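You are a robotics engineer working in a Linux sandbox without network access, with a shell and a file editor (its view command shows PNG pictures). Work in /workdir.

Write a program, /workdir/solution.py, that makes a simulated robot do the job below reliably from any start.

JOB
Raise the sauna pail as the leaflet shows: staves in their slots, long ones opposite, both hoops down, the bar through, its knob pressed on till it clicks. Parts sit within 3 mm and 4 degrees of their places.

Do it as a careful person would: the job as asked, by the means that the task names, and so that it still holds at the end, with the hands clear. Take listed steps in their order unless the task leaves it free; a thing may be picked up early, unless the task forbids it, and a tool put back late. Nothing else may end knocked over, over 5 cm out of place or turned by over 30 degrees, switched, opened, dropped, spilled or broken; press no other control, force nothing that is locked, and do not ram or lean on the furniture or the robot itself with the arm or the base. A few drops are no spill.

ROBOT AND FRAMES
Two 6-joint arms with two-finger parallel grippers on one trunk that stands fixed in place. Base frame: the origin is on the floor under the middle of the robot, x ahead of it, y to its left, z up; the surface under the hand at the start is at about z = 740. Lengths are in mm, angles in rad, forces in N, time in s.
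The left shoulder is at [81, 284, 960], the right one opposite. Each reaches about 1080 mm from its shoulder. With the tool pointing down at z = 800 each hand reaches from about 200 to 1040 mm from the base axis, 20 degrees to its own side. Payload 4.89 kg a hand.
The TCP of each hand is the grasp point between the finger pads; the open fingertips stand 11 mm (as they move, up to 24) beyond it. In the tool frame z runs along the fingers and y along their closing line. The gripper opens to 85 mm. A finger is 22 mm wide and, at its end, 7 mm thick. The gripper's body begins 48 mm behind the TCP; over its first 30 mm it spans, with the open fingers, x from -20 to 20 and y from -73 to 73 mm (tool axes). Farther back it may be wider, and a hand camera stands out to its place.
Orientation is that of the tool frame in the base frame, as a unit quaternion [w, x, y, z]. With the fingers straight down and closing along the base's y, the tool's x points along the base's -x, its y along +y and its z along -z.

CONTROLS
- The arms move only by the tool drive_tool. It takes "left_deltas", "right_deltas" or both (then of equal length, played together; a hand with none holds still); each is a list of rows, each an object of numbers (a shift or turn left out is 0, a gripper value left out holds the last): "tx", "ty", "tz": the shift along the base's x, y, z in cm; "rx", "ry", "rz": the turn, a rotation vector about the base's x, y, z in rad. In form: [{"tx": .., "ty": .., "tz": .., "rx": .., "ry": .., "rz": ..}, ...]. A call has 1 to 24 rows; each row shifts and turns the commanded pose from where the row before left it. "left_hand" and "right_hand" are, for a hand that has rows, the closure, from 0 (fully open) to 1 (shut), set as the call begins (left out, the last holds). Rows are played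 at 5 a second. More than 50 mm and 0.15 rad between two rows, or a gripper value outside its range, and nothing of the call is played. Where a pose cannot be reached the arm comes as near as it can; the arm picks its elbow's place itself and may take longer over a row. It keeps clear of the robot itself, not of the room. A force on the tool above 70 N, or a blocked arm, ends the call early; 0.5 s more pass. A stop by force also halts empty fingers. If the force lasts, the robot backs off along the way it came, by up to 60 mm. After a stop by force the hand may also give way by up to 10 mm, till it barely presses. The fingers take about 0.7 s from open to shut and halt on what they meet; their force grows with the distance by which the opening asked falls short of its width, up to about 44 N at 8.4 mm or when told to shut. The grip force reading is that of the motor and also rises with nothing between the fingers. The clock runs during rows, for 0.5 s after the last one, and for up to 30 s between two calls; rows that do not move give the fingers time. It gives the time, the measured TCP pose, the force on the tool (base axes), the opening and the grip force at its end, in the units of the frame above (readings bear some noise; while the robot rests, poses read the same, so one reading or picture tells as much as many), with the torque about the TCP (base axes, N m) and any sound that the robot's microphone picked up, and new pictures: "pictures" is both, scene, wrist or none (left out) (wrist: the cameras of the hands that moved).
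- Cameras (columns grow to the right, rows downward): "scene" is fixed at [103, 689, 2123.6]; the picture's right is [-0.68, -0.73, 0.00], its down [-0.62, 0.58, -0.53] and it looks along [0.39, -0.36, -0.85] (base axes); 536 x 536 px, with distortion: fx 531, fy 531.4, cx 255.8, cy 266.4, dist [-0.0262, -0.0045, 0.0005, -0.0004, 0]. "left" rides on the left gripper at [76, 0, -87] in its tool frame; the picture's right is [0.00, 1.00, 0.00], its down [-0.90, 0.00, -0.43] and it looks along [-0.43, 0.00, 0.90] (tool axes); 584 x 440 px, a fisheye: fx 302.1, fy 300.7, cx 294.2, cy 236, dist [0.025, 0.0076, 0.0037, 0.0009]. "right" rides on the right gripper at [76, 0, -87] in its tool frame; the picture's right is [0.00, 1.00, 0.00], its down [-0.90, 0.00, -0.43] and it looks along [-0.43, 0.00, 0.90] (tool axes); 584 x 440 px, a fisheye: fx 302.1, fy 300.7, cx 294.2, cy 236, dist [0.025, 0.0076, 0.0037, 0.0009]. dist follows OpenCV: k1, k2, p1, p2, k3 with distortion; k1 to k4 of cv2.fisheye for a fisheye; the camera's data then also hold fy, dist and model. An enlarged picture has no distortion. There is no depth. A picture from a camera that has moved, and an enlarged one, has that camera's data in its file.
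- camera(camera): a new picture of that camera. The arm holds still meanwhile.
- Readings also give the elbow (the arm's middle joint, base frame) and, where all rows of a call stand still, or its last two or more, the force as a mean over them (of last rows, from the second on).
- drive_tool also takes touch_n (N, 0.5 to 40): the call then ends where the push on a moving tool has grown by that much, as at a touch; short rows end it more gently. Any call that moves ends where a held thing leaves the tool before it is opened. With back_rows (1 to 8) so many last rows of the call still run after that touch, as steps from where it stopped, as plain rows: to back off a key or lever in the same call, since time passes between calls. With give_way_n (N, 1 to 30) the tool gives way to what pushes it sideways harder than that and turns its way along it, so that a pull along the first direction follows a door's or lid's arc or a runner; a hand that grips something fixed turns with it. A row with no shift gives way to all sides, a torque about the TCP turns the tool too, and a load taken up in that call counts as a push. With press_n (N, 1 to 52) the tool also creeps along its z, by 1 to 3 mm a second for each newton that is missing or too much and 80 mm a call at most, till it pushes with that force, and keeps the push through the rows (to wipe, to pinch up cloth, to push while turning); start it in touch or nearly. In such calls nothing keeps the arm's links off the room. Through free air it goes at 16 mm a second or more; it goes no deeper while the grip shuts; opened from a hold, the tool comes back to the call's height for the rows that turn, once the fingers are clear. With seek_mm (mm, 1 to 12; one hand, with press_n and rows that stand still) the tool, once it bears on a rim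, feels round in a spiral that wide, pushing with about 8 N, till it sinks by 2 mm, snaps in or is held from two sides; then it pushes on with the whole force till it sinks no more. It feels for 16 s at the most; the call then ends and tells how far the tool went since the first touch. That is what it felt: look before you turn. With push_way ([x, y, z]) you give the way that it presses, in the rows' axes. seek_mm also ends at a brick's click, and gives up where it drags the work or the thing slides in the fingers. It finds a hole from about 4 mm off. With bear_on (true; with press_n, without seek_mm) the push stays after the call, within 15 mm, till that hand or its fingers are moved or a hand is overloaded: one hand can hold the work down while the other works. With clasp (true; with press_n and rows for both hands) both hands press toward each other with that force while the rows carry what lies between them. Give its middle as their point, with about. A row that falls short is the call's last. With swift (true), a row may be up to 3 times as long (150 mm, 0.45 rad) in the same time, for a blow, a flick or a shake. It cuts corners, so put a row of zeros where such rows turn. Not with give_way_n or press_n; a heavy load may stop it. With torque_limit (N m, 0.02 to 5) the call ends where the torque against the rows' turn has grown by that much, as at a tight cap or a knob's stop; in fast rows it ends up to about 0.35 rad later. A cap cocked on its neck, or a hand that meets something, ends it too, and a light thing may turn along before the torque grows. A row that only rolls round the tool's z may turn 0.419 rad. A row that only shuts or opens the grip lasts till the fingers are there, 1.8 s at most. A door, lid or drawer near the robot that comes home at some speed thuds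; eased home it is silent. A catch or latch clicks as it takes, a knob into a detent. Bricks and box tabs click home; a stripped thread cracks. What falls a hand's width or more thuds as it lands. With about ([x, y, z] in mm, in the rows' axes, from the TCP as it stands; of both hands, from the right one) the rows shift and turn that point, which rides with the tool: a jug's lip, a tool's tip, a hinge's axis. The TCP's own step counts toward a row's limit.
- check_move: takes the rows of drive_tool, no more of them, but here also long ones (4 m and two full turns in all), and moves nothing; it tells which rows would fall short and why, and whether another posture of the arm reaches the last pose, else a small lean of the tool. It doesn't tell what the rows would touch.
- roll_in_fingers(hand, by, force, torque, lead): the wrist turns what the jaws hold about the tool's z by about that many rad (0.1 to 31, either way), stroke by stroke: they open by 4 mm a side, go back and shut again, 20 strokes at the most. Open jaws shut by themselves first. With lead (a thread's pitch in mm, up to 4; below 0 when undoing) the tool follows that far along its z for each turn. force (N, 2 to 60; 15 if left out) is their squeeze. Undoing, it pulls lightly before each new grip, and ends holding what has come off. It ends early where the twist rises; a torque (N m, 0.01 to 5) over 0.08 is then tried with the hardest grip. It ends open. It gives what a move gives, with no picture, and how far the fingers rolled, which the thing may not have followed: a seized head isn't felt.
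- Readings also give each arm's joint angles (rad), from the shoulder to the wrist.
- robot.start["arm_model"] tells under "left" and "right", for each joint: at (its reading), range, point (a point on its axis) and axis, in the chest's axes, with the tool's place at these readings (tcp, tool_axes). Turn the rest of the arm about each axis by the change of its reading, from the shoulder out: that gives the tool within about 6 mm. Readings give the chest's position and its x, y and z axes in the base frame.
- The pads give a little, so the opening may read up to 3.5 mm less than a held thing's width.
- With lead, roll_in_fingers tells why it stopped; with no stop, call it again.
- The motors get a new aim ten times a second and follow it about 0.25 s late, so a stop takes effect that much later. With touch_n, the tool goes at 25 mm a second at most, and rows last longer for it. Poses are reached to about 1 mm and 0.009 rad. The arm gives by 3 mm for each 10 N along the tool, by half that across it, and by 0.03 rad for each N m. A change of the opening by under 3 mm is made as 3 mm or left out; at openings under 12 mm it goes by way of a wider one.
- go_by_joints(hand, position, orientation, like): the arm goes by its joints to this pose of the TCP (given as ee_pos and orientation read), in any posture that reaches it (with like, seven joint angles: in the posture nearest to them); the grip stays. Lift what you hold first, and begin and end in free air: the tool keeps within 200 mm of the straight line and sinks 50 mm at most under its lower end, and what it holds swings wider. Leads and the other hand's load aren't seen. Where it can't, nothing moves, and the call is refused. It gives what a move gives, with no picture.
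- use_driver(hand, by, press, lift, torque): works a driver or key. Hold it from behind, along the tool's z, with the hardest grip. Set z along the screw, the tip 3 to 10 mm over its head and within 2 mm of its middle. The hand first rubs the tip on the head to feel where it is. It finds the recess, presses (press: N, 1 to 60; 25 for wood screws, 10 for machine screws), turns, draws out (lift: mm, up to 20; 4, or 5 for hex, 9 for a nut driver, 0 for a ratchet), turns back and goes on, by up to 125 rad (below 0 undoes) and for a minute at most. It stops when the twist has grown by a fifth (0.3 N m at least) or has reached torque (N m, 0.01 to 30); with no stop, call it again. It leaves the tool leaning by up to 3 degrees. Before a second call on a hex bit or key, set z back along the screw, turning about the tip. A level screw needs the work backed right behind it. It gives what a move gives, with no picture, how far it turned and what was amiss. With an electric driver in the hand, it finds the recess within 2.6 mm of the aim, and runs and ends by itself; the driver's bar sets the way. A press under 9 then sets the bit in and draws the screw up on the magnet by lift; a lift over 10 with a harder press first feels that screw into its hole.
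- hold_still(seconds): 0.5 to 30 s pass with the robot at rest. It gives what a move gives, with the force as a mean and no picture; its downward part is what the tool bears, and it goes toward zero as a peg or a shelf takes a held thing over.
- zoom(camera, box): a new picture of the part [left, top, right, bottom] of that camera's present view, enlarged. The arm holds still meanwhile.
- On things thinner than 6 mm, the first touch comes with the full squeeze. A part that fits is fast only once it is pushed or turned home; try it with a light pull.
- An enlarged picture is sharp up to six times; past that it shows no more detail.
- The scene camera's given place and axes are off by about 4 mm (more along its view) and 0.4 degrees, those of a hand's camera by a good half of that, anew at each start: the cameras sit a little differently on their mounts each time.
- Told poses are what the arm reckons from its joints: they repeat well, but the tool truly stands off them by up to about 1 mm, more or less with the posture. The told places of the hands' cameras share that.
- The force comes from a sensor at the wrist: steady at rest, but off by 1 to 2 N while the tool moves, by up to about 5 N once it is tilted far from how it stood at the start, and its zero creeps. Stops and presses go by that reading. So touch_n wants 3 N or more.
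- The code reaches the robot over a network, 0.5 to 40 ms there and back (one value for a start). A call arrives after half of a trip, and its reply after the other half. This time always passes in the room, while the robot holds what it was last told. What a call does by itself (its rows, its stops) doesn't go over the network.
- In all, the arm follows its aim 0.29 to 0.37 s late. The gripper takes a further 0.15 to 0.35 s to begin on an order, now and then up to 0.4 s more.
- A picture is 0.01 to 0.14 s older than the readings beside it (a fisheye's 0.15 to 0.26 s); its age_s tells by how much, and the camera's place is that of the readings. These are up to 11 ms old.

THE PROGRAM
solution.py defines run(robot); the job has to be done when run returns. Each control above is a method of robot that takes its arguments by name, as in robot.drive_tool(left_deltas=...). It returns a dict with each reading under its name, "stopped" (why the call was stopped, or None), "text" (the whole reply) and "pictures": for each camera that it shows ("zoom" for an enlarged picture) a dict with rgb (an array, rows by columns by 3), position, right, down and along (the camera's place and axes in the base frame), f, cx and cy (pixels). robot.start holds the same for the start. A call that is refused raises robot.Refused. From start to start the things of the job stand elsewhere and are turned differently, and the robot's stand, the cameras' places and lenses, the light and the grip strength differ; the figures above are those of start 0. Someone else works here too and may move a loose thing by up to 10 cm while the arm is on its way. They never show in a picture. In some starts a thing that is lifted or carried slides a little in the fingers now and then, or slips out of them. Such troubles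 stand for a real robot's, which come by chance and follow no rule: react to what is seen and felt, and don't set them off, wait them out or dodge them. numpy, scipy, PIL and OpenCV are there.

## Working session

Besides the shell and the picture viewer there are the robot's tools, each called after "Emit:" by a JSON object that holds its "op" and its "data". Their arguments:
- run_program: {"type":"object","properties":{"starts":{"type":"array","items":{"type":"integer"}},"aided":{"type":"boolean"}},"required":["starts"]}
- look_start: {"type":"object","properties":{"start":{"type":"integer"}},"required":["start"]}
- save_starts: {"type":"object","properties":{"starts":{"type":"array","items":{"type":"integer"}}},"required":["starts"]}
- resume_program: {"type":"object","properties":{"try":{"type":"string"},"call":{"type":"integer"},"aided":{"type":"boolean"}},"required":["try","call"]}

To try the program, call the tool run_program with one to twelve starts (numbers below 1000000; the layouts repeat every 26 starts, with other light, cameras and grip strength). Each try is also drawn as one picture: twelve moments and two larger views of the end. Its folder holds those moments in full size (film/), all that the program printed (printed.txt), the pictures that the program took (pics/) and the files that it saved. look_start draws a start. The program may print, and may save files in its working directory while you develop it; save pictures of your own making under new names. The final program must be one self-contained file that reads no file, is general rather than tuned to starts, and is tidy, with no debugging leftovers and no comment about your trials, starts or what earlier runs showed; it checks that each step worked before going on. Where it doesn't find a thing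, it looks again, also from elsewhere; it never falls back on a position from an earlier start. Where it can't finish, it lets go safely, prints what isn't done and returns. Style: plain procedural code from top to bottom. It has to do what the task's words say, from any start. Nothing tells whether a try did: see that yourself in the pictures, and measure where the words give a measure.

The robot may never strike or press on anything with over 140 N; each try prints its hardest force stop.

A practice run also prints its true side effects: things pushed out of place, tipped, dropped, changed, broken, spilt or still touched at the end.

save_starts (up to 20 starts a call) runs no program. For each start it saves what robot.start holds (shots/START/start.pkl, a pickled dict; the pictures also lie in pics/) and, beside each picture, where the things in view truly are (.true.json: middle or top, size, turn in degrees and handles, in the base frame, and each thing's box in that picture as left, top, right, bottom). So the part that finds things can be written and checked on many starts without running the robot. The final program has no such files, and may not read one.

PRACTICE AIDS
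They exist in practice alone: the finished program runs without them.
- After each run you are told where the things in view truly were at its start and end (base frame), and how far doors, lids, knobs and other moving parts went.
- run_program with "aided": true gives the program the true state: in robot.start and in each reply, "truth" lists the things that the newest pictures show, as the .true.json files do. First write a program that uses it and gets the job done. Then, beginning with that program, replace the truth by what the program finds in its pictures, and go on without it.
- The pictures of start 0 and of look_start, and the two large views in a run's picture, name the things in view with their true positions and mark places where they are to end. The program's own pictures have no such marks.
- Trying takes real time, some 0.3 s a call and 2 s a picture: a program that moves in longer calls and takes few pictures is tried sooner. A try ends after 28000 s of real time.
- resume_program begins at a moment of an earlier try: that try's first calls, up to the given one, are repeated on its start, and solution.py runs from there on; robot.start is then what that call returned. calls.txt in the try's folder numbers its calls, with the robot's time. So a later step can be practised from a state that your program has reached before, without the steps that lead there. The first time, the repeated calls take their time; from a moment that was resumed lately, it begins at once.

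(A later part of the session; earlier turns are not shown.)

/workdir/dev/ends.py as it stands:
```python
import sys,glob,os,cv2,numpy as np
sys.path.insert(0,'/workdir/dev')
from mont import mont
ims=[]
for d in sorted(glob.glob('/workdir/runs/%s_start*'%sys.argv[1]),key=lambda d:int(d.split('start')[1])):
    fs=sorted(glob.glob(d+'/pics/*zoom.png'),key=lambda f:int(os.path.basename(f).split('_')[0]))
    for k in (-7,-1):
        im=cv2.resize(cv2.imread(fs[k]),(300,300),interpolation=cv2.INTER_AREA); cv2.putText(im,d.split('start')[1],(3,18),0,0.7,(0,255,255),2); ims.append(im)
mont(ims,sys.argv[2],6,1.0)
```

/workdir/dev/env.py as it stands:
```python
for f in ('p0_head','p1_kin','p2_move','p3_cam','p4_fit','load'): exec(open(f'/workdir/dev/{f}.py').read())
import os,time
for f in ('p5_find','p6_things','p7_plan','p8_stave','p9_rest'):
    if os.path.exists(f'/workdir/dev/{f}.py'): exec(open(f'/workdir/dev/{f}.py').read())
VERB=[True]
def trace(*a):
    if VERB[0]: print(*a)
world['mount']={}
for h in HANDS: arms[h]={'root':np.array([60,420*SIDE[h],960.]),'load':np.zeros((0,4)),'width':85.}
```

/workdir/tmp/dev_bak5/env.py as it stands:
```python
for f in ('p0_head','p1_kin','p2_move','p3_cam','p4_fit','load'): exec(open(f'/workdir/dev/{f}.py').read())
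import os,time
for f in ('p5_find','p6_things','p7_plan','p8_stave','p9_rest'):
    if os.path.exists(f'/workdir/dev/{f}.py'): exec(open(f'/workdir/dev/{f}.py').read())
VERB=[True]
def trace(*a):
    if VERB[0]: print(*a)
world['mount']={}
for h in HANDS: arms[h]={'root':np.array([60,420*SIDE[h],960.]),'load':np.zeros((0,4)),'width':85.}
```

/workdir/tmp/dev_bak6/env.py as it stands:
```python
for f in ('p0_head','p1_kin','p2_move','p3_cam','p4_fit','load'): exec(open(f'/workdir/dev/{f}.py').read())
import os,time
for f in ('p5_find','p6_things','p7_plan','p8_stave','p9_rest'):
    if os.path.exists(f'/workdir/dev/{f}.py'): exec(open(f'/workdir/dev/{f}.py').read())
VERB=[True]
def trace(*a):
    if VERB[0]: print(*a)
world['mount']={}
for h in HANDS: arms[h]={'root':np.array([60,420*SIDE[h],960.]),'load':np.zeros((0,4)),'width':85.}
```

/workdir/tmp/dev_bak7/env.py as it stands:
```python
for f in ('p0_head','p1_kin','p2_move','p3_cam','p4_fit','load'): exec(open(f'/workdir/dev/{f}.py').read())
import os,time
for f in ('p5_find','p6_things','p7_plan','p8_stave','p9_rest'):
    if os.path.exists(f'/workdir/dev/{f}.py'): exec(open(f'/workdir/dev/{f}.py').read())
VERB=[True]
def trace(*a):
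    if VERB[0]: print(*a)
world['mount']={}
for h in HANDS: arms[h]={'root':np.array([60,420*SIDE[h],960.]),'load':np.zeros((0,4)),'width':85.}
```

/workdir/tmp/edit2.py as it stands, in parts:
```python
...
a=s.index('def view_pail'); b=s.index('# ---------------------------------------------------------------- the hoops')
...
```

Emit:
{"op": "run_program", "data": {"starts": [109,110,111,112,113,114,115,116,117,118,119,120]}}

```text
start 109: the program ran to its end; ended at 1582 s after 996 calls; force stops 0; side effects: none; picture: runs/031_start109/film.png
truly, at the start (base frame, mm): long stave middle [646.0, -418.0, 747.0], turned -112.0 degrees; short stave middle [990.0, -375.0, 747.0], turned -67.0 degrees; short stave middle [847.0, -247.0, 765.0], turned 0.0 degrees; short stave middle [855.0, -499.0, 747.0], turned 40.0 degrees; short stave middle [913.0, -340.0, 747.0], turned 137.0 degrees; short stave middle [503.0, -451.0, 747.0], turned -7.0 degrees; short stave middle [706.0, -401.0, 747.0], turned -157.0 degrees; short stave middle [795.0, -124.0, 747.0], turned -102.0 degrees; long stave middle [776.0, 370.0, 768.0], turned 40.0 degrees; short stave middle [976.0, 303.0, 747.0], turned 11.0 degrees; short stave middle [715.0, 530.0, 747.0], turned 166.0 degrees; short stave middle [897.0, 266.0, 747.0], turned 130.0 degrees; short stave middle [821.0, 208.0, 769.0], turned -11.0 degrees; short stave middle [847.0, 319.0, 765.0], turned 0.0 degrees; short stave middle [850.0, 15.0, 755.0], turned -143.0 degrees; short stave middle [863.0, 46.0, 747.0], turned -130.0 degrees
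truly, at the end (base frame, mm): long stave middle [712.0, 83.0, 845.0], turned 89.0 degrees; short stave middle [632.0, -31.0, 810.0], turned -158.0 degrees; short stave middle [787.0, -34.0, 810.0], turned -24.0 degrees; short stave middle [633.0, 33.0, 810.0], turned 156.0 degrees; short stave middle [650.0, -58.0, 810.0], turned -136.0 degrees; short stave middle [744.0, 76.0, 810.0], turned 66.0 degrees; short stave middle [626.0, 2.0, 810.0], turned 179.0 degrees; short stave middle [652.0, 60.0, 810.0], turned 134.0 degrees; long stave middle [708.0, -84.0, 845.0], turned -91.0 degrees; short stave middle [676.0, -77.0, 810.0], turned -113.0 degrees; short stave middle [794.0, -2.0, 810.0], turned -2.0 degrees; short stave middle [679.0, 78.0, 810.0], turned 111.0 degrees; short stave middle [741.0, -78.0, 810.0], turned -68.0 degrees; short stave middle [768.0, -61.0, 810.0], turned -46.0 degrees; short stave middle [788.0, 31.0, 810.0], turned 20.0 degrees; short stave middle [771.0, 58.0, 810.0], turned 44.0 degrees
The pail is raised.

start 110: the program ran to its end; ended at 1565 s after 1008 calls; force stops 0; side effects: none; picture: runs/031_start110/film.png
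truly, at the start (base frame, mm): long stave middle [847.0, -272.0, 761.0], turned -143.0 degrees; short stave middle [926.0, -385.0, 761.0], turned 113.0 degrees; short stave middle [771.0, -254.0, 769.0], turned 171.0 degrees; short stave middle [711.0, -658.0, 747.0], turned -142.0 degrees; short stave middle [892.0, -406.0, 747.0], turned 134.0 degrees; short stave middle [554.0, -589.0, 747.0], turned 136.0 degrees; short stave middle [585.0, -218.0, 747.0], turned -169.0 degrees; short stave middle [954.0, -500.0, 747.0], turned -5.0 degrees; long stave middle [916.0, 158.0, 747.0], turned 14.0 degrees; short stave middle [867.0, 82.0, 756.0], turned -8.0 degrees; short stave middle [670.0, 15.0, 747.0], turned -56.0 degrees; short stave middle [846.0, -266.0, 747.0], turned 37.0 degrees; short stave middle [572.0, 281.0, 747.0], turned 125.0 degrees; short stave middle [694.0, 269.0, 747.0], turned -27.0 degrees; short stave middle [839.0, -38.0, 747.0], turned -87.0 degrees; short stave middle [878.0, 199.0, 747.0], turned 169.0 degrees
truly, at the end (base frame, mm): long stave middle [710.0, -234.0, 845.0], turned -90.0 degrees; short stave middle [651.0, -91.0, 810.0], turned 135.0 degrees; short stave middle [769.0, -91.0, 810.0], turned 45.0 degrees; short stave middle [788.0, -118.0, 810.0], turned 23.0 degrees; short stave middle [633.0, -118.0, 810.0], turned 157.0 degrees; short stave middle [678.0, -73.0, 810.0], turned 112.0 degrees; short stave middle [743.0, -73.0, 810.0], turned 68.0 degrees; short stave middle [794.0, -150.0, 810.0], turned 0.0 degrees; long stave middle [710.0, -66.0, 845.0], turned 90.0 degrees; short stave middle [678.0, -228.0, 810.0], turned -112.0 degrees; short stave middle [788.0, -182.0, 810.0], turned -23.0 degrees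; short stave middle [626.0, -150.0, 810.0], turned 180.0 degrees; short stave middle [769.0, -210.0, 810.0], turned -46.0 degrees; short stave middle [633.0, -183.0, 810.0], turned -157.0 degrees; short stave middle [742.0, -228.0, 810.0], turned -67.0 degrees; short stave middle [651.0, -210.0, 810.0], turned -135.0 degrees
The pail is raised.

start 111: the program ran to its end; ended at 1579 s after 1032 calls; force stops 0; side effects: none; picture: runs/031_start111/film.png
truly, at the start (base frame, mm): long stave middle [867.0, -62.0, 776.0], turned 114.0 degrees; short stave middle [566.0, -323.0, 747.0], turned 172.0 degrees; short stave middle [854.0, -81.0, 765.0], turned -66.0 degrees; short stave middle [770.0, -76.0, 747.0], turned 22.0 degrees; short stave middle [690.0, -319.0, 747.0], turned 37.0 degrees; short stave middle [879.0, -64.0, 747.0], turned -7.0 degrees; short stave middle [756.0, -474.0, 747.0], turned 170.0 degrees; short stave middle [649.0, -495.0, 747.0], turned 103.0 degrees; long stave middle [798.0, 272.0, 769.0], turned 66.0 degrees; short stave middle [786.0, 548.0, 747.0], turned 22.0 degrees; short stave middle [652.0, 462.0, 747.0], turned -17.0 degrees; short stave middle [864.0, 83.0, 747.0], turned 48.0 degrees; short stave middle [770.0, 179.0, 750.0], turned 170.0 degrees; short stave middle [819.0, 427.0, 769.0], turned 89.0 degrees; short stave middle [884.0, 203.0, 747.0], turned -168.0 degrees; short stave middle [832.0, 174.0, 757.0], turned 158.0 degrees
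truly, at the end (base frame, mm): long stave middle [711.0, 134.0, 845.0], turned 90.0 degrees; short stave middle [652.0, -9.0, 810.0], turned -135.0 degrees; short stave middle [743.0, 128.0, 810.0], turned 68.0 degrees; short stave middle [770.0, 110.0, 810.0], turned 46.0 degrees; short stave middle [788.0, 18.0, 810.0], turned -22.0 degrees; short stave middle [627.0, 50.0, 810.0], turned -179.0 degrees; short stave middle [633.0, 82.0, 810.0], turned 158.0 degrees; short stave middle [679.0, -27.0, 810.0], turned -113.0 degrees; long stave middle [711.0, -34.0, 846.0], turned -90.0 degrees; short stave middle [651.0, 109.0, 810.0], turned 135.0 degrees; short stave middle [770.0, -9.0, 810.0], turned -45.0 degrees; short stave middle [743.0, -27.0, 810.0], turned -68.0 degrees; short stave middle [795.0, 50.0, 810.0], turned 0.0 degrees; short stave middle [679.0, 128.0, 810.0], turned 112.0 degrees; short stave middle [788.0, 83.0, 810.0], turned 23.0 degrees; short stave middle [633.0, 18.0, 810.0], turned -157.0 degrees
The pail is raised.

start 112: the program ran to its end; ended at 2861 s after 2128 calls; force stops 0; side effects: none; picture: runs/031_start112/film.png
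truly, at the start (base frame, mm): long stave middle [654.0, -523.0, 747.0], turned 33.0 degrees; short stave middle [928.0, -99.0, 747.0], turned 164.0 degrees; short stave middle [733.0, -450.0, 747.0], turned 26.0 degrees; short stave middle [783.0, -566.0, 747.0], turned 18.0 degrees; short stave middle [923.0, -248.0, 747.0], turned 17.0 degrees; short stave middle [971.0, -524.0, 747.0], turned -87.0 degrees; short stave middle [897.0, 22.0, 747.0], turned -179.0 degrees; short stave middle [870.0, -23.0, 768.0], turned 17.0 degrees; long stave middle [866.0, 310.0, 769.0], turned 3.0 degrees; short stave middle [969.0, 282.0, 747.0], turned -158.0 degrees; short stave middle [967.0, 369.0, 747.0], turned 10.0 degrees; short stave middle [940.0, 120.0, 747.0], turned 175.0 degrees; short stave middle [685.0, 386.0, 747.0], turned -32.0 degrees; short stave middle [721.0, 222.0, 769.0], turned -159.0 degrees; short stave middle [966.0, 200.0, 747.0], turned 44.0 degrees; short stave middle [846.0, 129.0, 769.0], turned 3.0 degrees
truly, at the end (base frame, mm): long stave middle [761.0, 33.0, 846.0], turned 90.0 degrees; short stave middle [793.0, 28.0, 811.0], turned 67.0 degrees; short stave middle [843.0, -52.0, 811.0], turned 0.0 degrees; short stave middle [729.0, 27.0, 810.0], turned 112.0 degrees; short stave middle [923.0, -248.0, 747.0], turned 17.0 degrees; short stave middle [683.0, -18.0, 810.0], turned 157.0 degrees; short stave middle [792.0, -129.0, 810.0], turned -68.0 degrees; short stave middle [818.0, 7.0, 811.0], turned 45.0 degrees; long stave middle [760.0, -135.0, 845.0], turned -90.0 degrees; short stave middle [728.0, -129.0, 810.0], turned -113.0 degrees; short stave middle [683.0, -83.0, 810.0], turned -158.0 degrees; short stave middle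 [701.0, -110.0, 810.0], turned -135.0 degrees; short stave middle [820.0, -111.0, 810.0], turned -46.0 degrees; short stave middle [838.0, -84.0, 811.0], turned -23.0 degrees; short stave middle [702.0, 9.0, 810.0], turned 135.0 degrees; short stave middle [836.0, -21.0, 811.0], turned 22.0 degrees
Stopped, as no short stave was found that can be taken. Not done: 1 staves, wide hoop, narrow hoop, bar, knob, whole pail.

start 113: the program ran to its end; ended at 1503 s after 971 calls; force stops 0; side effects: none; picture: runs/031_start113/film.png
truly, at the start (base frame, mm): long stave middle [691.0, -365.0, 754.0], turned -96.0 degrees; short stave middle [725.0, -513.0, 747.0], turned -96.0 degrees; short stave middle [771.0, -126.0, 754.0], turned 91.0 degrees; short stave middle [927.0, -89.0, 747.0], turned -45.0 degrees; short stave middle [944.0, -157.0, 747.0], turned -100.0 degrees; short stave middle [697.0, -420.0, 747.0], turned -124.0 degrees; short stave middle [891.0, -489.0, 747.0], turned 165.0 degrees; short stave middle [1010.0, -316.0, 747.0], turned 56.0 degrees; long stave middle [680.0, 249.0, 762.0], turned 27.0 degrees; short stave middle [849.0, 132.0, 747.0], turned -86.0 degrees; short stave middle [894.0, 52.0, 747.0], turned -158.0 degrees; short stave middle [671.0, 413.0, 747.0], turned 66.0 degrees; short stave middle [1006.0, 280.0, 747.0], turned 115.0 degrees; short stave middle [870.0, 143.0, 761.0], turned 94.0 degrees; short stave middle [947.0, 482.0, 747.0], turned 9.0 degrees; short stave middle [955.0, 368.0, 747.0], turned -58.0 degrees
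truly, at the end (base frame, mm): long stave middle [760.0, -84.0, 846.0], turned -90.0 degrees; short stave middle [701.0, 59.0, 810.0], turned 136.0 degrees; short stave middle [792.0, 77.0, 810.0], turned 68.0 degrees; short stave middle [838.0, 32.0, 810.0], turned 23.0 degrees; short stave middle [819.0, 59.0, 810.0], turned 45.0 degrees; short stave middle [728.0, 77.0, 811.0], turned 113.0 degrees; short stave middle [683.0, 31.0, 810.0], turned 158.0 degrees; short stave middle [701.0, -60.0, 810.0], turned -135.0 degrees; long stave middle [760.0, 83.0, 845.0], turned 90.0 degrees; short stave middle [676.0, -1.0, 810.0], turned -180.0 degrees; short stave middle [793.0, -78.0, 810.0], turned -67.0 degrees; short stave middle [844.0, 0.0, 810.0], turned 0.0 degrees; short stave middle [728.0, -78.0, 810.0], turned -113.0 degrees; short stave middle [820.0, -60.0, 810.0], turned -45.0 degrees; short stave middle [683.0, -33.0, 810.0], turned -157.0 degrees; short stave middle [838.0, -32.0, 810.0], turned -22.0 degrees
The pail is raised.

start 114: the program ran to its end; ended at 1582 s after 987 calls; force stops 0; side effects: none; picture: runs/031_start114/film.png
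truly, at the start (base frame, mm): long stave middle [951.0, -345.0, 747.0], turned 13.0 degrees; short stave middle [866.0, -370.0, 754.0], turned 171.0 degrees; short stave middle [729.0, -540.0, 747.0], turned -113.0 degrees; short stave middle [873.0, 235.0, 747.0], turned -87.0 degrees; short stave middle [715.0, -422.0, 747.0], turned 14.0 degrees; short stave middle [838.0, -122.0, 747.0], turned -12.0 degrees; short stave middle [531.0, -471.0, 747.0], turned 109.0 degrees; short stave middle [848.0, -290.0, 764.0], turned 0.0 degrees; long stave middle [638.0, 167.0, 747.0], turned 166.0 degrees; short stave middle [871.0, 438.0, 747.0], turned -50.0 degrees; short stave middle [964.0, 328.0, 747.0], turned -47.0 degrees; short stave middle [663.0, 152.0, 753.0], turned 133.0 degrees; short stave middle [583.0, 200.0, 764.0], turned -100.0 degrees; short stave middle [789.0, 526.0, 747.0], turned -43.0 degrees; short stave middle [905.0, -31.0, 747.0], turned -3.0 degrees; short stave middle [892.0, 474.0, 747.0], turned -144.0 degrees
truly, at the end (base frame, mm): long stave middle [710.0, -84.0, 845.0], turned -90.0 degrees; short stave middle [787.0, -33.0, 810.0], turned -23.0 degrees; short stave middle [626.0, 0.0, 810.0], turned 180.0 degrees; short stave middle [651.0, 59.0, 810.0], turned 135.0 degrees; short stave middle [633.0, 32.0, 810.0], turned 157.0 degrees; short stave middle [743.0, 77.0, 810.0], turned 68.0 degrees; short stave middle [633.0, -32.0, 810.0], turned -157.0 degrees; short stave middle [794.0, -1.0, 810.0], turned 0.0 degrees; long stave middle [710.0, 82.0, 846.0], turned 90.0 degrees; short stave middle [651.0, -59.0, 810.0], turned -135.0 degrees; short stave middle [678.0, 77.0, 810.0], turned 112.0 degrees; short stave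 middle [788.0, 32.0, 810.0], turned 23.0 degrees; short stave middle [742.0, -78.0, 810.0], turned -68.0 degrees; short stave middle [769.0, -60.0, 810.0], turned -45.0 degrees; short stave middle [770.0, 59.0, 810.0], turned 45.0 degrees; short stave middle [678.0, -78.0, 810.0], turned -113.0 degrees
The pail is raised.

start 115: the program ran to its end; ended at 1553 s after 988 calls; force stops 0; side effects: none; picture: runs/031_start115/film.png
truly, at the start (base frame, mm): long stave middle [1019.0, -498.0, 747.0], turned 47.0 degrees; short stave middle [679.0, -502.0, 747.0], turned -3.0 degrees; short stave middle [891.0, -517.0, 747.0], turned -91.0 degrees; short stave middle [686.0, -288.0, 756.0], turned -177.0 degrees; short stave middle [1003.0, -287.0, 747.0], turned -138.0 degrees; short stave middle [604.0, -515.0, 747.0], turned -172.0 degrees; short stave middle [1038.0, -271.0, 747.0], turned -138.0 degrees; short stave middle [936.0, -222.0, 747.0], turned 161.0 degrees; long stave middle [838.0, 332.0, 769.0], turned 9.0 degrees; short stave middle [706.0, 483.0, 747.0], turned 77.0 degrees; short stave middle [970.0, 392.0, 747.0], turned -87.0 degrees; short stave middle [838.0, -193.0, 747.0], turned -91.0 degrees; short stave middle [643.0, 380.0, 747.0], turned 98.0 degrees; short stave middle [932.0, 232.0, 747.0], turned 10.0 degrees; short stave middle [757.0, 396.0, 747.0], turned -9.0 degrees; short stave middle [892.0, 89.0, 747.0], turned 103.0 degrees
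truly, at the end (base frame, mm): long stave middle [760.0, -134.0, 845.0], turned -89.0 degrees; short stave middle [701.0, -110.0, 810.0], turned -135.0 degrees; short stave middle [844.0, -51.0, 810.0], turned -1.0 degrees; short stave middle [792.0, 27.0, 810.0], turned 68.0 degrees; short stave middle [683.0, -83.0, 810.0], turned -158.0 degrees; short stave middle [837.0, -18.0, 810.0], turned 22.0 degrees; short stave middle [676.0, -50.0, 810.0], turned -180.0 degrees; short stave middle [728.0, -128.0, 810.0], turned -113.0 degrees; long stave middle [760.0, 33.0, 845.0], turned 90.0 degrees; short stave middle [819.0, -110.0, 810.0], turned -45.0 degrees; short stave middle [728.0, 27.0, 810.0], turned 113.0 degrees; short stave middle [792.0, -128.0, 810.0], turned -68.0 degrees; short stave middle [819.0, 9.0, 810.0], turned 45.0 degrees; short stave middle [682.0, -18.0, 810.0], turned 158.0 degrees; short stave middle [837.0, -83.0, 810.0], turned -23.0 degrees; short stave middle [701.0, 9.0, 810.0], turned 136.0 degrees
The pail is raised.

start 116: the program ran to its end; ended at 1521 s after 945 calls; force stops 0; side effects: none; picture: runs/031_start116/film.png
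truly, at the start (base frame, mm): long stave middle [709.0, -587.0, 747.0], turned -139.0 degrees; short stave middle [642.0, -483.0, 747.0], turned -23.0 degrees; short stave middle [587.0, -599.0, 747.0], turned -108.0 degrees; short stave middle [946.0, -460.0, 747.0], turned 180.0 degrees; short stave middle [877.0, -430.0, 747.0], turned -172.0 degrees; short stave middle [590.0, -647.0, 747.0], turned -7.0 degrees; short stave middle [525.0, -480.0, 747.0], turned 14.0 degrees; short stave middle [888.0, -143.0, 747.0], turned -169.0 degrees; long stave middle [857.0, 379.0, 747.0], turned -139.0 degrees; short stave middle [679.0, 341.0, 756.0], turned -37.0 degrees; short stave middle [964.0, 220.0, 747.0], turned -131.0 degrees; short stave middle [765.0, 36.0, 747.0], turned 82.0 degrees; short stave middle [891.0, 49.0, 747.0], turned -17.0 degrees; short stave middle [775.0, 407.0, 747.0], turned -81.0 degrees; short stave middle [658.0, 379.0, 747.0], turned 143.0 degrees; short stave middle [970.0, 337.0, 747.0], turned -97.0 degrees
truly, at the end (base frame, mm): long stave middle [710.0, -184.0, 846.0], turned -90.0 degrees; short stave middle [678.0, -23.0, 810.0], turned 112.0 degrees; short stave middle [678.0, -177.0, 810.0], turned -113.0 degrees; short stave middle [633.0, -68.0, 810.0], turned 157.0 degrees; short stave middle [651.0, -41.0, 810.0], turned 135.0 degrees; short stave middle [651.0, -159.0, 810.0], turned -135.0 degrees; short stave middle [794.0, -100.0, 810.0], turned -1.0 degrees; short stave middle [743.0, -23.0, 810.0], turned 68.0 degrees; long stave middle [710.0, -16.0, 845.0], turned 90.0 degrees; short stave middle [742.0, -178.0, 810.0], turned -68.0 degrees; short stave middle [788.0, -132.0, 810.0], turned -23.0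 degrees; short stave middle [769.0, -41.0, 811.0], turned 46.0 degrees; short stave middle [788.0, -68.0, 810.0], turned 23.0 degrees; short stave middle [769.0, -159.0, 810.0], turned -45.0 degrees; short stave middle [626.0, -100.0, 810.0], turned -180.0 degrees; short stave middle [633.0, -132.0, 811.0], turned -156.0 degrees
The pail is raised.

start 117: the program ran to its end; ended at 1662 s after 1066 calls; force stops 0; side effects: none; picture: runs/031_start117/film.png
truly, at the start (base frame, mm): long stave middle [940.0, -245.0, 747.0], turned -14.0 degrees; short stave middle [701.0, -469.0, 747.0], turned -66.0 degrees; short stave middle [870.0, -44.0, 753.0], turned -88.0 degrees; short stave middle [861.0, -451.0, 747.0], turned 160.0 degrees; short stave middle [904.0, -130.0, 763.0], turned 0.0 degrees; short stave middle [721.0, -414.0, 747.0], turned 85.0 degrees; short stave middle [556.0, -77.0, 747.0], turned -82.0 degrees; short stave middle [907.0, 53.0, 747.0], turned -14.0 degrees; long stave middle [848.0, 275.0, 768.0], turned -17.0 degrees; short stave middle [708.0, 486.0, 747.0], turned -128.0 degrees; short stave middle [712.0, 285.0, 747.0], turned 80.0 degrees; short stave middle [622.0, 225.0, 747.0], turned -123.0 degrees; short stave middle [738.0, 558.0, 747.0], turned 83.0 degrees; short stave middle [901.0, 179.0, 747.0], turned 177.0 degrees; short stave middle [943.0, 413.0, 747.0], turned 33.0 degrees; short stave middle [731.0, 216.0, 747.0], turned -15.0 degrees
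truly, at the end (base frame, mm): long stave middle [760.0, 133.0, 846.0], turned 90.0 degrees; short stave middle [728.0, 127.0, 810.0], turned 112.0 degrees; short stave middle [793.0, 127.0, 810.0], turned 68.0 degrees; short stave middle [683.0, 82.0, 810.0], turned 157.0 degrees; short stave middle [820.0, 109.0, 810.0], turned 46.0 degrees; short stave middle [701.0, 109.0, 810.0], turned 135.0 degrees; short stave middle [838.0, 82.0, 810.0], turned 23.0 degrees; short stave middle [838.0, 18.0, 810.0], turned -22.0 degrees; long stave middle [761.0, -34.0, 845.0], turned -90.0 degrees; short stave middle [683.0, 17.0, 810.0], turned -157.0 degrees; short stave middle [844.0, 50.0, 810.0], turned 0.0 degrees; short stave middle [820.0, -9.0, 810.0], turned -45.0 degrees; short stave middle [702.0, -10.0, 810.0], turned -135.0 degrees; short stave middle [793.0, -28.0, 810.0], turned -67.0 degrees; short stave middle [729.0, -28.0, 810.0], turned -112.0 degrees; short stave middle [677.0, 49.0, 810.0], turned 180.0 degrees
The pail is raised.

start 118: the program ran to its end; ended at 1449 s after 933 calls; force stops 0; side effects: none; picture: runs/031_start118/film.png
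truly, at the start (base frame, mm): long stave middle [840.0, -52.0, 755.0], turned -141.0 degrees; short stave middle [661.0, -396.0, 747.0], turned 6.0 degrees; short stave middle [642.0, -508.0, 747.0], turned -170.0 degrees; short stave middle [859.0, 14.0, 747.0], turned 38.0 degrees; short stave middle [952.0, -433.0, 747.0], turned -119.0 degrees; short stave middle [928.0, -3.0, 747.0], turned -97.0 degrees; short stave middle [878.0, -199.0, 747.0], turned -156.0 degrees; short stave middle [889.0, -388.0, 747.0], turned 175.0 degrees; long stave middle [901.0, 444.0, 747.0], turned 110.0 degrees; short stave middle [908.0, 358.0, 747.0], turned -144.0 degrees; short stave middle [648.0, 209.0, 766.0], turned 165.0 degrees; short stave middle [862.0, 75.0, 747.0], turned -140.0 degrees; short stave middle [638.0, 447.0, 758.0], turned -48.0 degrees; short stave middle [915.0, 280.0, 747.0], turned 159.0 degrees; short stave middle [738.0, 439.0, 801.0], turned 38.0 degrees; short stave middle [616.0, 462.0, 747.0], turned 131.0 degrees
truly, at the end (base frame, mm): long stave middle [710.0, 84.0, 846.0], turned 90.0 degrees; short stave middle [794.0, 0.0, 810.0], turned -1.0 degrees; short stave middle [651.0, -59.0, 810.0], turned -135.0 degrees; short stave middle [788.0, -32.0, 810.0], turned -23.0 degrees; short stave middle [678.0, -78.0, 810.0], turned -112.0 degrees; short stave middle [626.0, 0.0, 810.0], turned 179.0 degrees; short stave middle [769.0, -60.0, 811.0], turned -45.0 degrees; short stave middle [633.0, 32.0, 810.0], turned 157.0 degrees; long stave middle [710.0, -84.0, 846.0], turned -90.0 degrees; short stave middle [651.0, 59.0, 810.0], turned 135.0 degrees; short stave middle [742.0, 77.0, 810.0], turned 68.0 degrees; short stave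 middle [769.0, 59.0, 810.0], turned 45.0 degrees; short stave middle [742.0, -78.0, 810.0], turned -68.0 degrees; short stave middle [678.0, 77.0, 811.0], turned 113.0 degrees; short stave middle [632.0, -32.0, 810.0], turned -157.0 degrees; short stave middle [787.0, 32.0, 810.0], turned 22.0 degrees
The pail is raised.

start 119: the program ran to its end; ended at 1666 s after 1082 calls; force stops 0; side effects: none; picture: runs/031_start119/film.png
truly, at the start (base frame, mm): long stave middle [658.0, -376.0, 765.0], turned -173.0 degrees; short stave middle [906.0, -152.0, 747.0], turned -138.0 degrees; short stave middle [665.0, -420.0, 748.0], turned -98.0 degrees; short stave middle [936.0, -291.0, 747.0], turned -164.0 degrees; short stave middle [952.0, -433.0, 747.0], turned 169.0 degrees; short stave middle [898.0, -550.0, 755.0], turned 140.0 degrees; short stave middle [629.0, -418.0, 763.0], turned -150.0 degrees; short stave middle [936.0, -574.0, 747.0], turned -39.0 degrees; long stave middle [982.0, 362.0, 747.0], turned 144.0 degrees; short stave middle [959.0, 237.0, 756.0], turned -162.0 degrees; short stave middle [933.0, 60.0, 747.0], turned -171.0 degrees; short stave middle [630.0, 407.0, 747.0], turned 57.0 degrees; short stave middle [821.0, 87.0, 747.0], turned -93.0 degrees; short stave middle [834.0, 387.0, 801.0], turned 53.0 degrees; short stave middle [757.0, 450.0, 747.0], turned -169.0 degrees; short stave middle [805.0, 141.0, 808.0], turned 180.0 degrees
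truly, at the end (base frame, mm): long stave middle [761.0, -135.0, 845.0], turned -90.0 degrees; short stave middle [793.0, 27.0, 810.0], turned 69.0 degrees; short stave middle [683.0, -19.0, 810.0], turned 157.0 degrees; short stave middle [701.0, 8.0, 810.0], turned 135.0 degrees; short stave middle [702.0, -110.0, 810.0], turned -134.0 degrees; short stave middle [728.0, 26.0, 811.0], turned 113.0 degrees; short stave middle [845.0, -50.0, 810.0], turned 0.0 degrees; short stave middle [729.0, -128.0, 810.0], turned -112.0 degrees; long stave middle [760.0, 33.0, 845.0], turned 90.0 degrees; short stave middle [677.0, -51.0, 810.0], turned 180.0 degrees; short stave middle [820.0, 9.0, 810.0], turned 46.0 degrees; short stave middle [793.0, -128.0, 811.0], turned -67.0 degrees; short stave middle [838.0, -83.0, 810.0], turned -23.0 degrees; short stave middle [683.0, -83.0, 810.0], turned -157.0 degrees; short stave middle [820.0, -110.0, 810.0], turned -45.0 degrees; short stave middle [838.0, -18.0, 810.0], turned 23.0 degrees
The pail is raised.

start 120: the program ran to its end; ended at 1518 s after 966 calls; force stops 0; side effects: none; picture: runs/031_start120/film.png
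truly, at the start (base frame, mm): long stave middle [960.0, -259.0, 753.0], turned 119.0 degrees; short stave middle [994.0, -303.0, 747.0], turned -23.0 degrees; short stave middle [772.0, -138.0, 747.0], turned 98.0 degrees; short stave middle [854.0, -34.0, 747.0], turned -49.0 degrees; short stave middle [636.0, -459.0, 747.0], turned -155.0 degrees; short stave middle [551.0, -486.0, 747.0], turned 43.0 degrees; short stave middle [704.0, -223.0, 747.0], turned -11.0 degrees; short stave middle [516.0, -508.0, 756.0], turned -137.0 degrees; long stave middle [877.0, 278.0, 747.0], turned 50.0 degrees; short stave middle [684.0, 397.0, 747.0], turned 159.0 degrees; short stave middle [755.0, 512.0, 747.0], turned -72.0 degrees; short stave middle [832.0, 63.0, 747.0], turned -111.0 degrees; short stave middle [927.0, 445.0, 747.0], turned -142.0 degrees; short stave middle [773.0, 173.0, 769.0], turned -67.0 degrees; short stave middle [489.0, 36.0, 747.0], turned 8.0 degrees; short stave middle [606.0, 421.0, 747.0], turned 173.0 degrees
truly, at the end (base frame, mm): long stave middle [711.0, -84.0, 846.0], turned -90.0 degrees; short stave middle [651.0, -60.0, 810.0], turned -135.0 degrees; short stave middle [788.0, 32.0, 810.0], turned 24.0 degrees; short stave middle [769.0, 59.0, 810.0], turned 46.0 degrees; short stave middle [678.0, -78.0, 810.0], turned -112.0 degrees; short stave middle [633.0, 31.0, 810.0], turned 157.0 degrees; short stave middle [633.0, -33.0, 810.0], turned -157.0 degrees; short stave middle [651.0, 59.0, 810.0], turned 135.0 degrees; long stave middle [710.0, 83.0, 846.0], turned 90.0 degrees; short stave middle [788.0, -32.0, 810.0], turned -22.0 degrees; short stave middle [769.0, -60.0, 810.0], turned -45.0 degrees; short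 stave middle [742.0, 77.0, 810.0], turned 68.0 degrees; short stave middle [678.0, 77.0, 810.0], turned 113.0 degrees; short stave middle [743.0, -78.0, 810.0], turned -68.0 degrees; short stave middle [626.0, -1.0, 810.0], turned 180.0 degrees; short stave middle [794.0, 0.0, 810.0], turned 1.0 degrees
The pail is raised.
```

```bash
cd /workdir; python3 dev/ends.py 031 tmp/a.png; ls runs/031_start112/pics | wc -l; ls runs/031_start112/pics | head -5; ls runs/031_start112/ runs/031_start112/film; cat runs/031_start112/pics/$(ls runs/031_start112/pics | grep zoom.json | head -1); cat tmp/tb_env.py
```

```text
2148
000_left.json
000_left.png
000_right.json
000_right.png
000_scene.json
runs/031_start112/:
calls.txt
film
film.png
pics
printed.txt
solution.py

runs/031_start112/film:
00_0s.png
01_47s.png
02_134s.png
03_273s.png
04_422s.png
05_660s.png
06_912s.png
07_1128s.png
08_1390s.png
09_1900s.png
10_2380s.png
11_2861s.png
{"position": [761.5, -55.9, 1023.5], "right": [0.0024, -1.0, 0.0035], "down": [-0.9423, -0.0011, 0.3346], "along": [-0.3346, -0.0042, -0.9423], "f": 579.9, "cx": 295.1, "cy": 552.6, "age_s": 0.214}exec(open('/workdir/dev/env.py').read())
def pic_views(d):
    fs=sorted(glob.glob(d+'/pics/*zoom.png'),key=lambda f:int(os.path.basename(f).split('_')[0]))
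    return fs
def pv(f,cam):
    j=json.load(open(f[:-3]+'json')); j['rgb']=cv2.imread(f)[:,:,::-1].copy(); v=make_view(j,cam); v['arms at']=np.full(v['rgb'].shape[:2],255,np.uint8); v['n']=int(os.path.basename(f).split('_')[0]); return v
def setup(d,base):
    fs=pic_views(d); world['base']=pose_of(base); world['bases']={}
    VERB[0]=False
    for h,ff in (('left',fs[:6]),('right',fs[6:12])):
        V=[pv(f,h) for f in ff]
        for _ in range(2): world['bases'][h]=fit_mount(h,V)
    VERB[0]=True
    return fs
def pailv(d,n,h='right'):
    v=pv(d+'/pics/%03d_zoom.png'%n,h); v['told']=invert(world['bases'][h])@v['told']; return v
```

View /workdir/tmp/a.png

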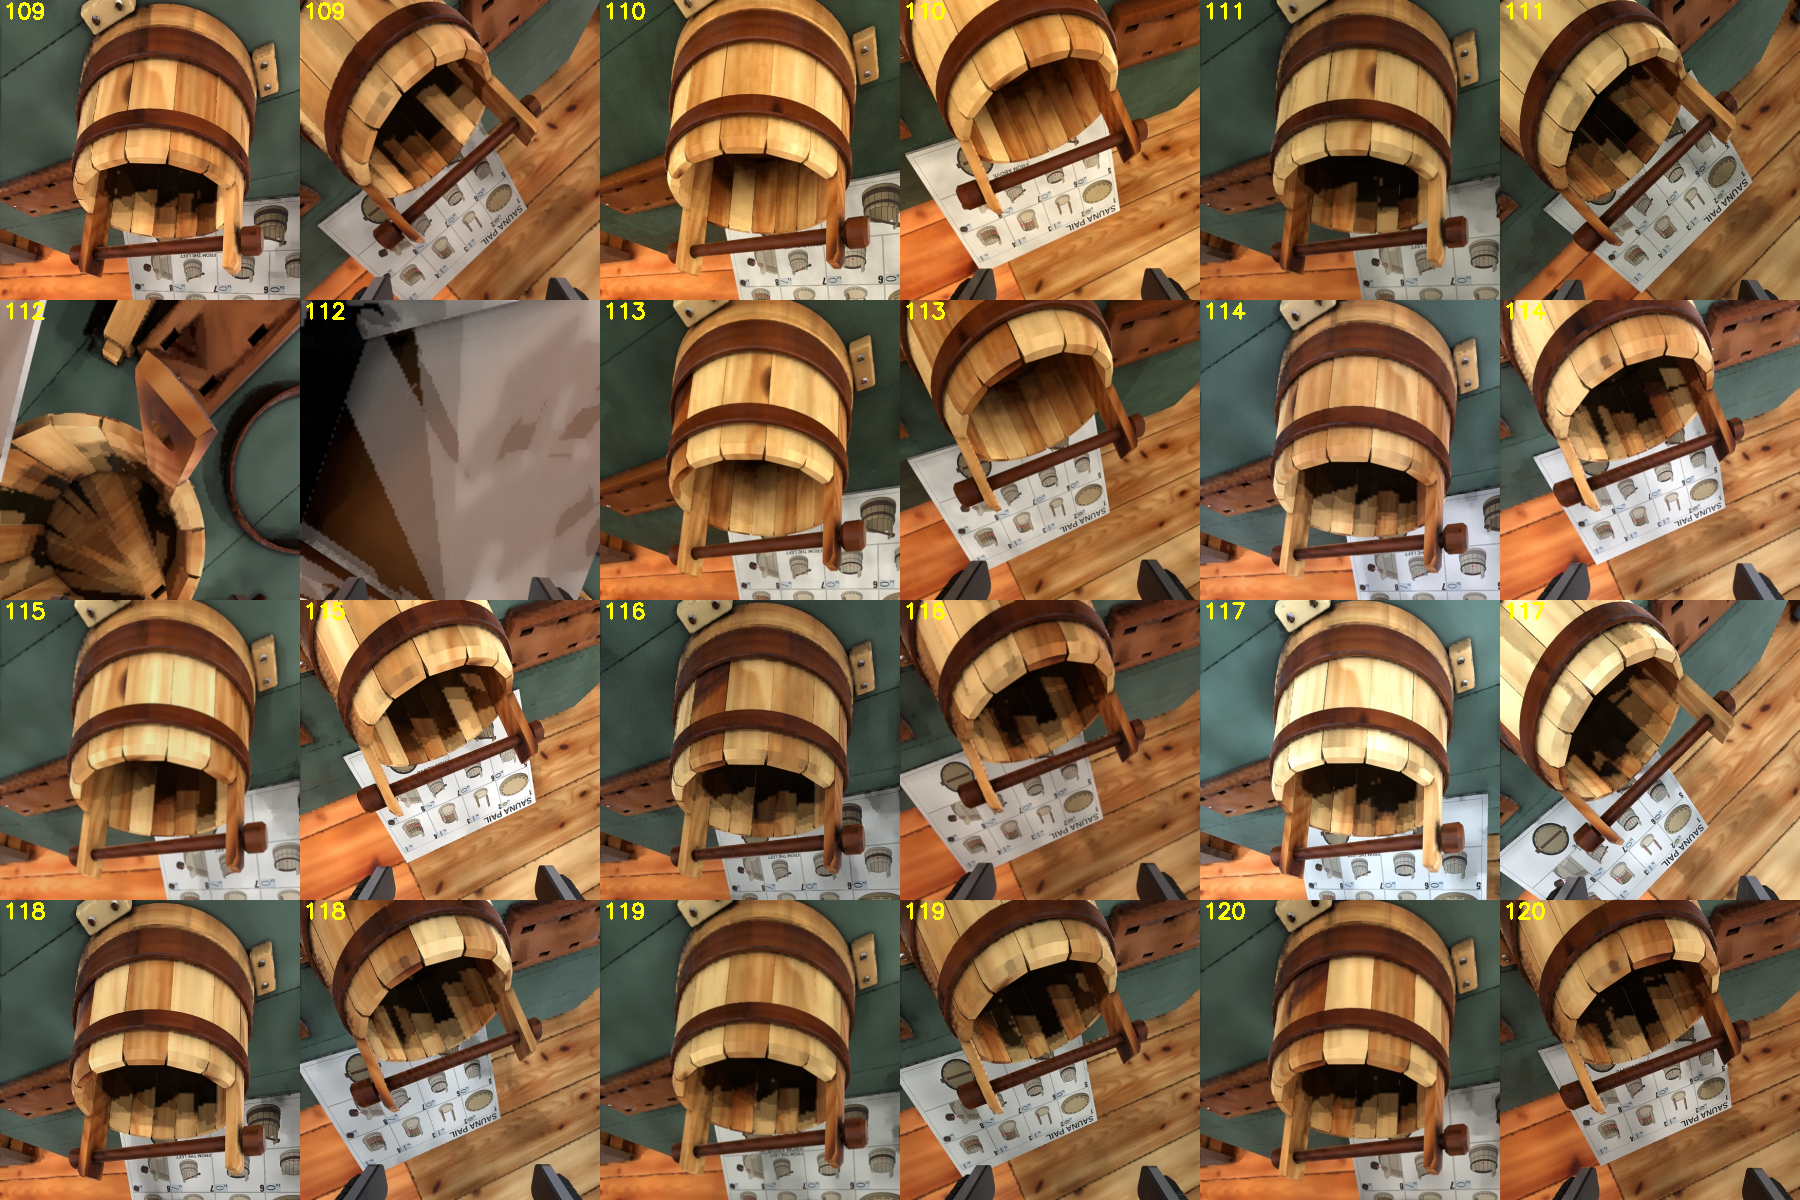

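View /workdir/runs/031_start112/film.png

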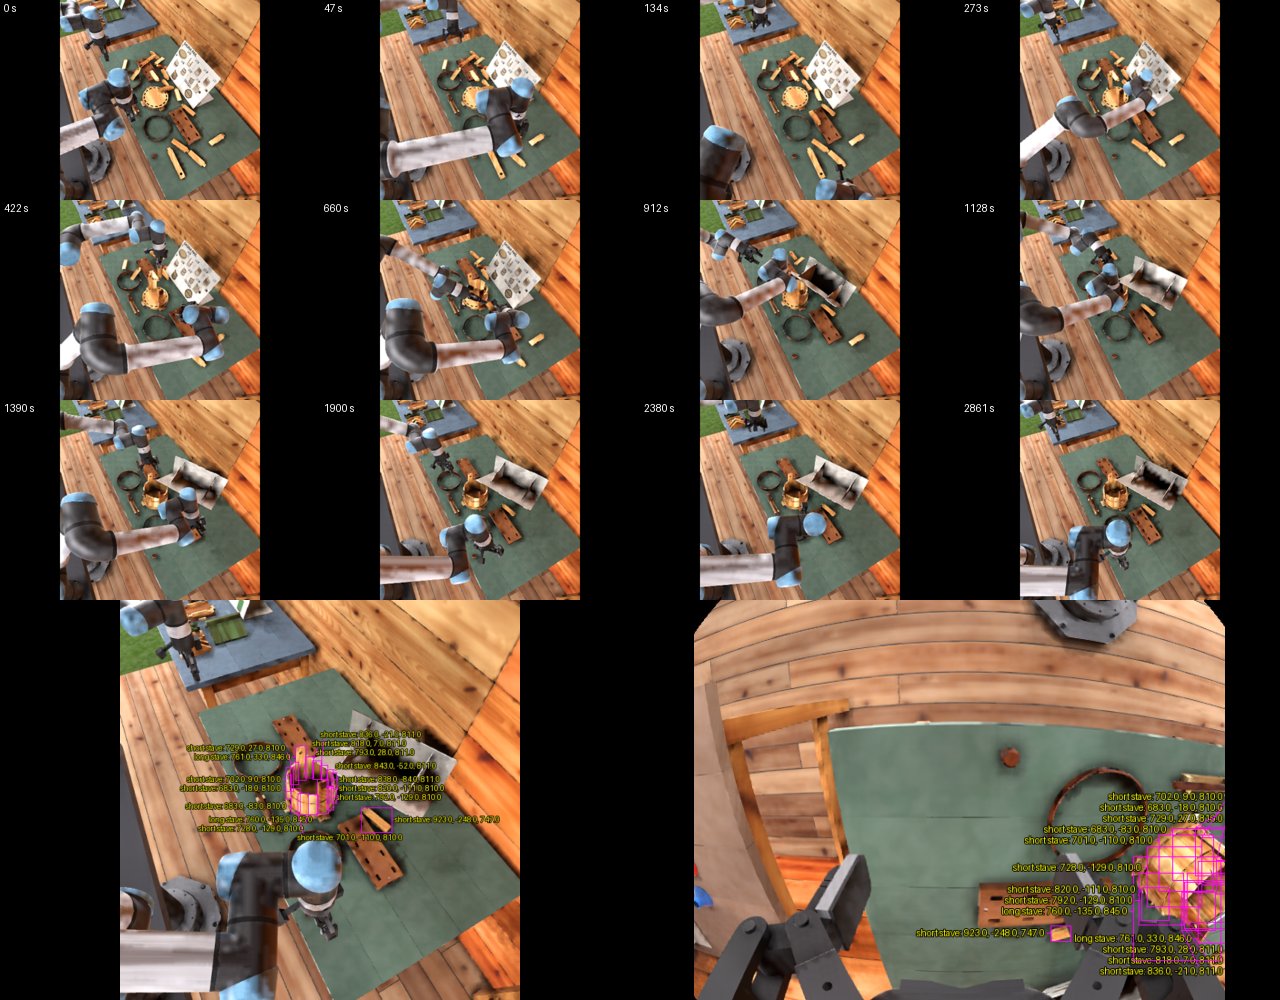

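```bash
cd /workdir; python3 - <<'E'
import cv2,numpy as np,glob
fs=sorted(glob.glob('runs/031_start112/film/*.png'))
ims=[cv2.imread(fs[k]) for k in (0,4,5,6,7,11)]
print(ims[0].shape)
ims=[cv2.resize(i[80:380,190:490],(560,560),interpolation=cv2.INTER_CUBIC) for i in ims]
cv2.imwrite('tmp/a.png',np.vstack([np.hstack(ims[:3]),np.hstack(ims[3:])]))
E
awk '$2>640 && $2<930' runs/031_start112/calls.txt | awk '{printf "%s:%s%s ", $1,$2,($4=="zoom"?"z":"")} END{print ""}'
```

```text
(400, 640, 3)
420:643.2 421:645.2 422:645.2z 423:647.0 424:649.0 425:651.1 426:652.3 427:653.5 428:655.9 429:658.4 430:658.4z 431:658.4z 432:659.6 433:661.8 434:663.1 435:664.3 436:665.5 437:671.1 438:673.6 439:673.6z 440:673.6z 441:674.6 442:679.8 443:681.2 444:682.2 445:683.3 446:684.9 447:685.7 448:687.5 449:688.8 450:690.0 451:690.0z 452:690.0z 453:693.6 454:693.6z 455:695.5 456:695.5z 457:697.2 458:697.2z 459:700.2 460:702.3 461:702.3z 462:704.1 463:706.1 464:708.2 465:709.4 466:710.6 467:713.7 468:713.8z 469:713.8z 470:715.0 471:717.2 472:718.4 473:719.6 474:720.8 475:725.8 476:727.9 477:727.9z 478:727.9z 479:728.9 480:734.1 481:735.5 482:736.5 483:738.1 484:739.0 485:740.0 486:741.2 487:742.4 488:742.4z 489:742.5z 490:746.0 491:746.0z 492:748.3 493:748.3z 494:750.2 495:750.2z 496:756.2 497:758.2 498:758.2z 499:760.1 500:762.1 501:762.9 502:764.1 503:765.0 504:766.2 505:767.8 506:767.8z 507:769.8 508:769.8z 509:772.3 510:774.5 511:774.5z 512:782.1 513:782.1z 514:784.4 515:784.4z 516:786.3 517:786.3z 518:789.8 519:791.8 520:791.8z 521:793.6 522:795.6 523:797.7 524:798.9 525:800.0 526:800.8 527:802.2 528:803.0 529:806.1 530:809.4 531:809.4z 532:811.7 533:811.7z 534:813.6 535:813.6z 536:819.2 537:819.2z 538:821.5 539:821.5z 540:823.4 541:823.4z 542:829.8 543:831.8 544:831.8z 545:833.7 546:835.7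 547:837.7 548:838.9 549:840.1 550:843.7 551:843.8z 552:843.8z 553:845.0 554:847.2 555:848.6 556:850.1 557:851.3 558:855.8 559:859.6 560:859.7z 561:859.7z 562:860.7 563:866.1 564:869.0 565:869.8 566:870.6 567:874.7 568:875.7 569:878.2 570:878.2z 571:880.5 572:880.5z 573:882.0 574:882.0z 575:883.9 576:883.9z 577:887.0 578:887.0z 579:888.9 580:888.9z 581:891.4 582:891.4z 583:899.2 584:899.2z 585:899.2z 586:900.1 587:905.3 588:906.7 589:907.7 590:908.7 591:910.0 592:911.0 593:912.1 594:913.1 595:914.1 596:915.2 597:916.3 598:917.5 599:918.6 600:919.6 601:920.7 602:921.5 603:922.3 604:923.4 605:924.6 606:925.5 607:928.5 608:929.3 
```

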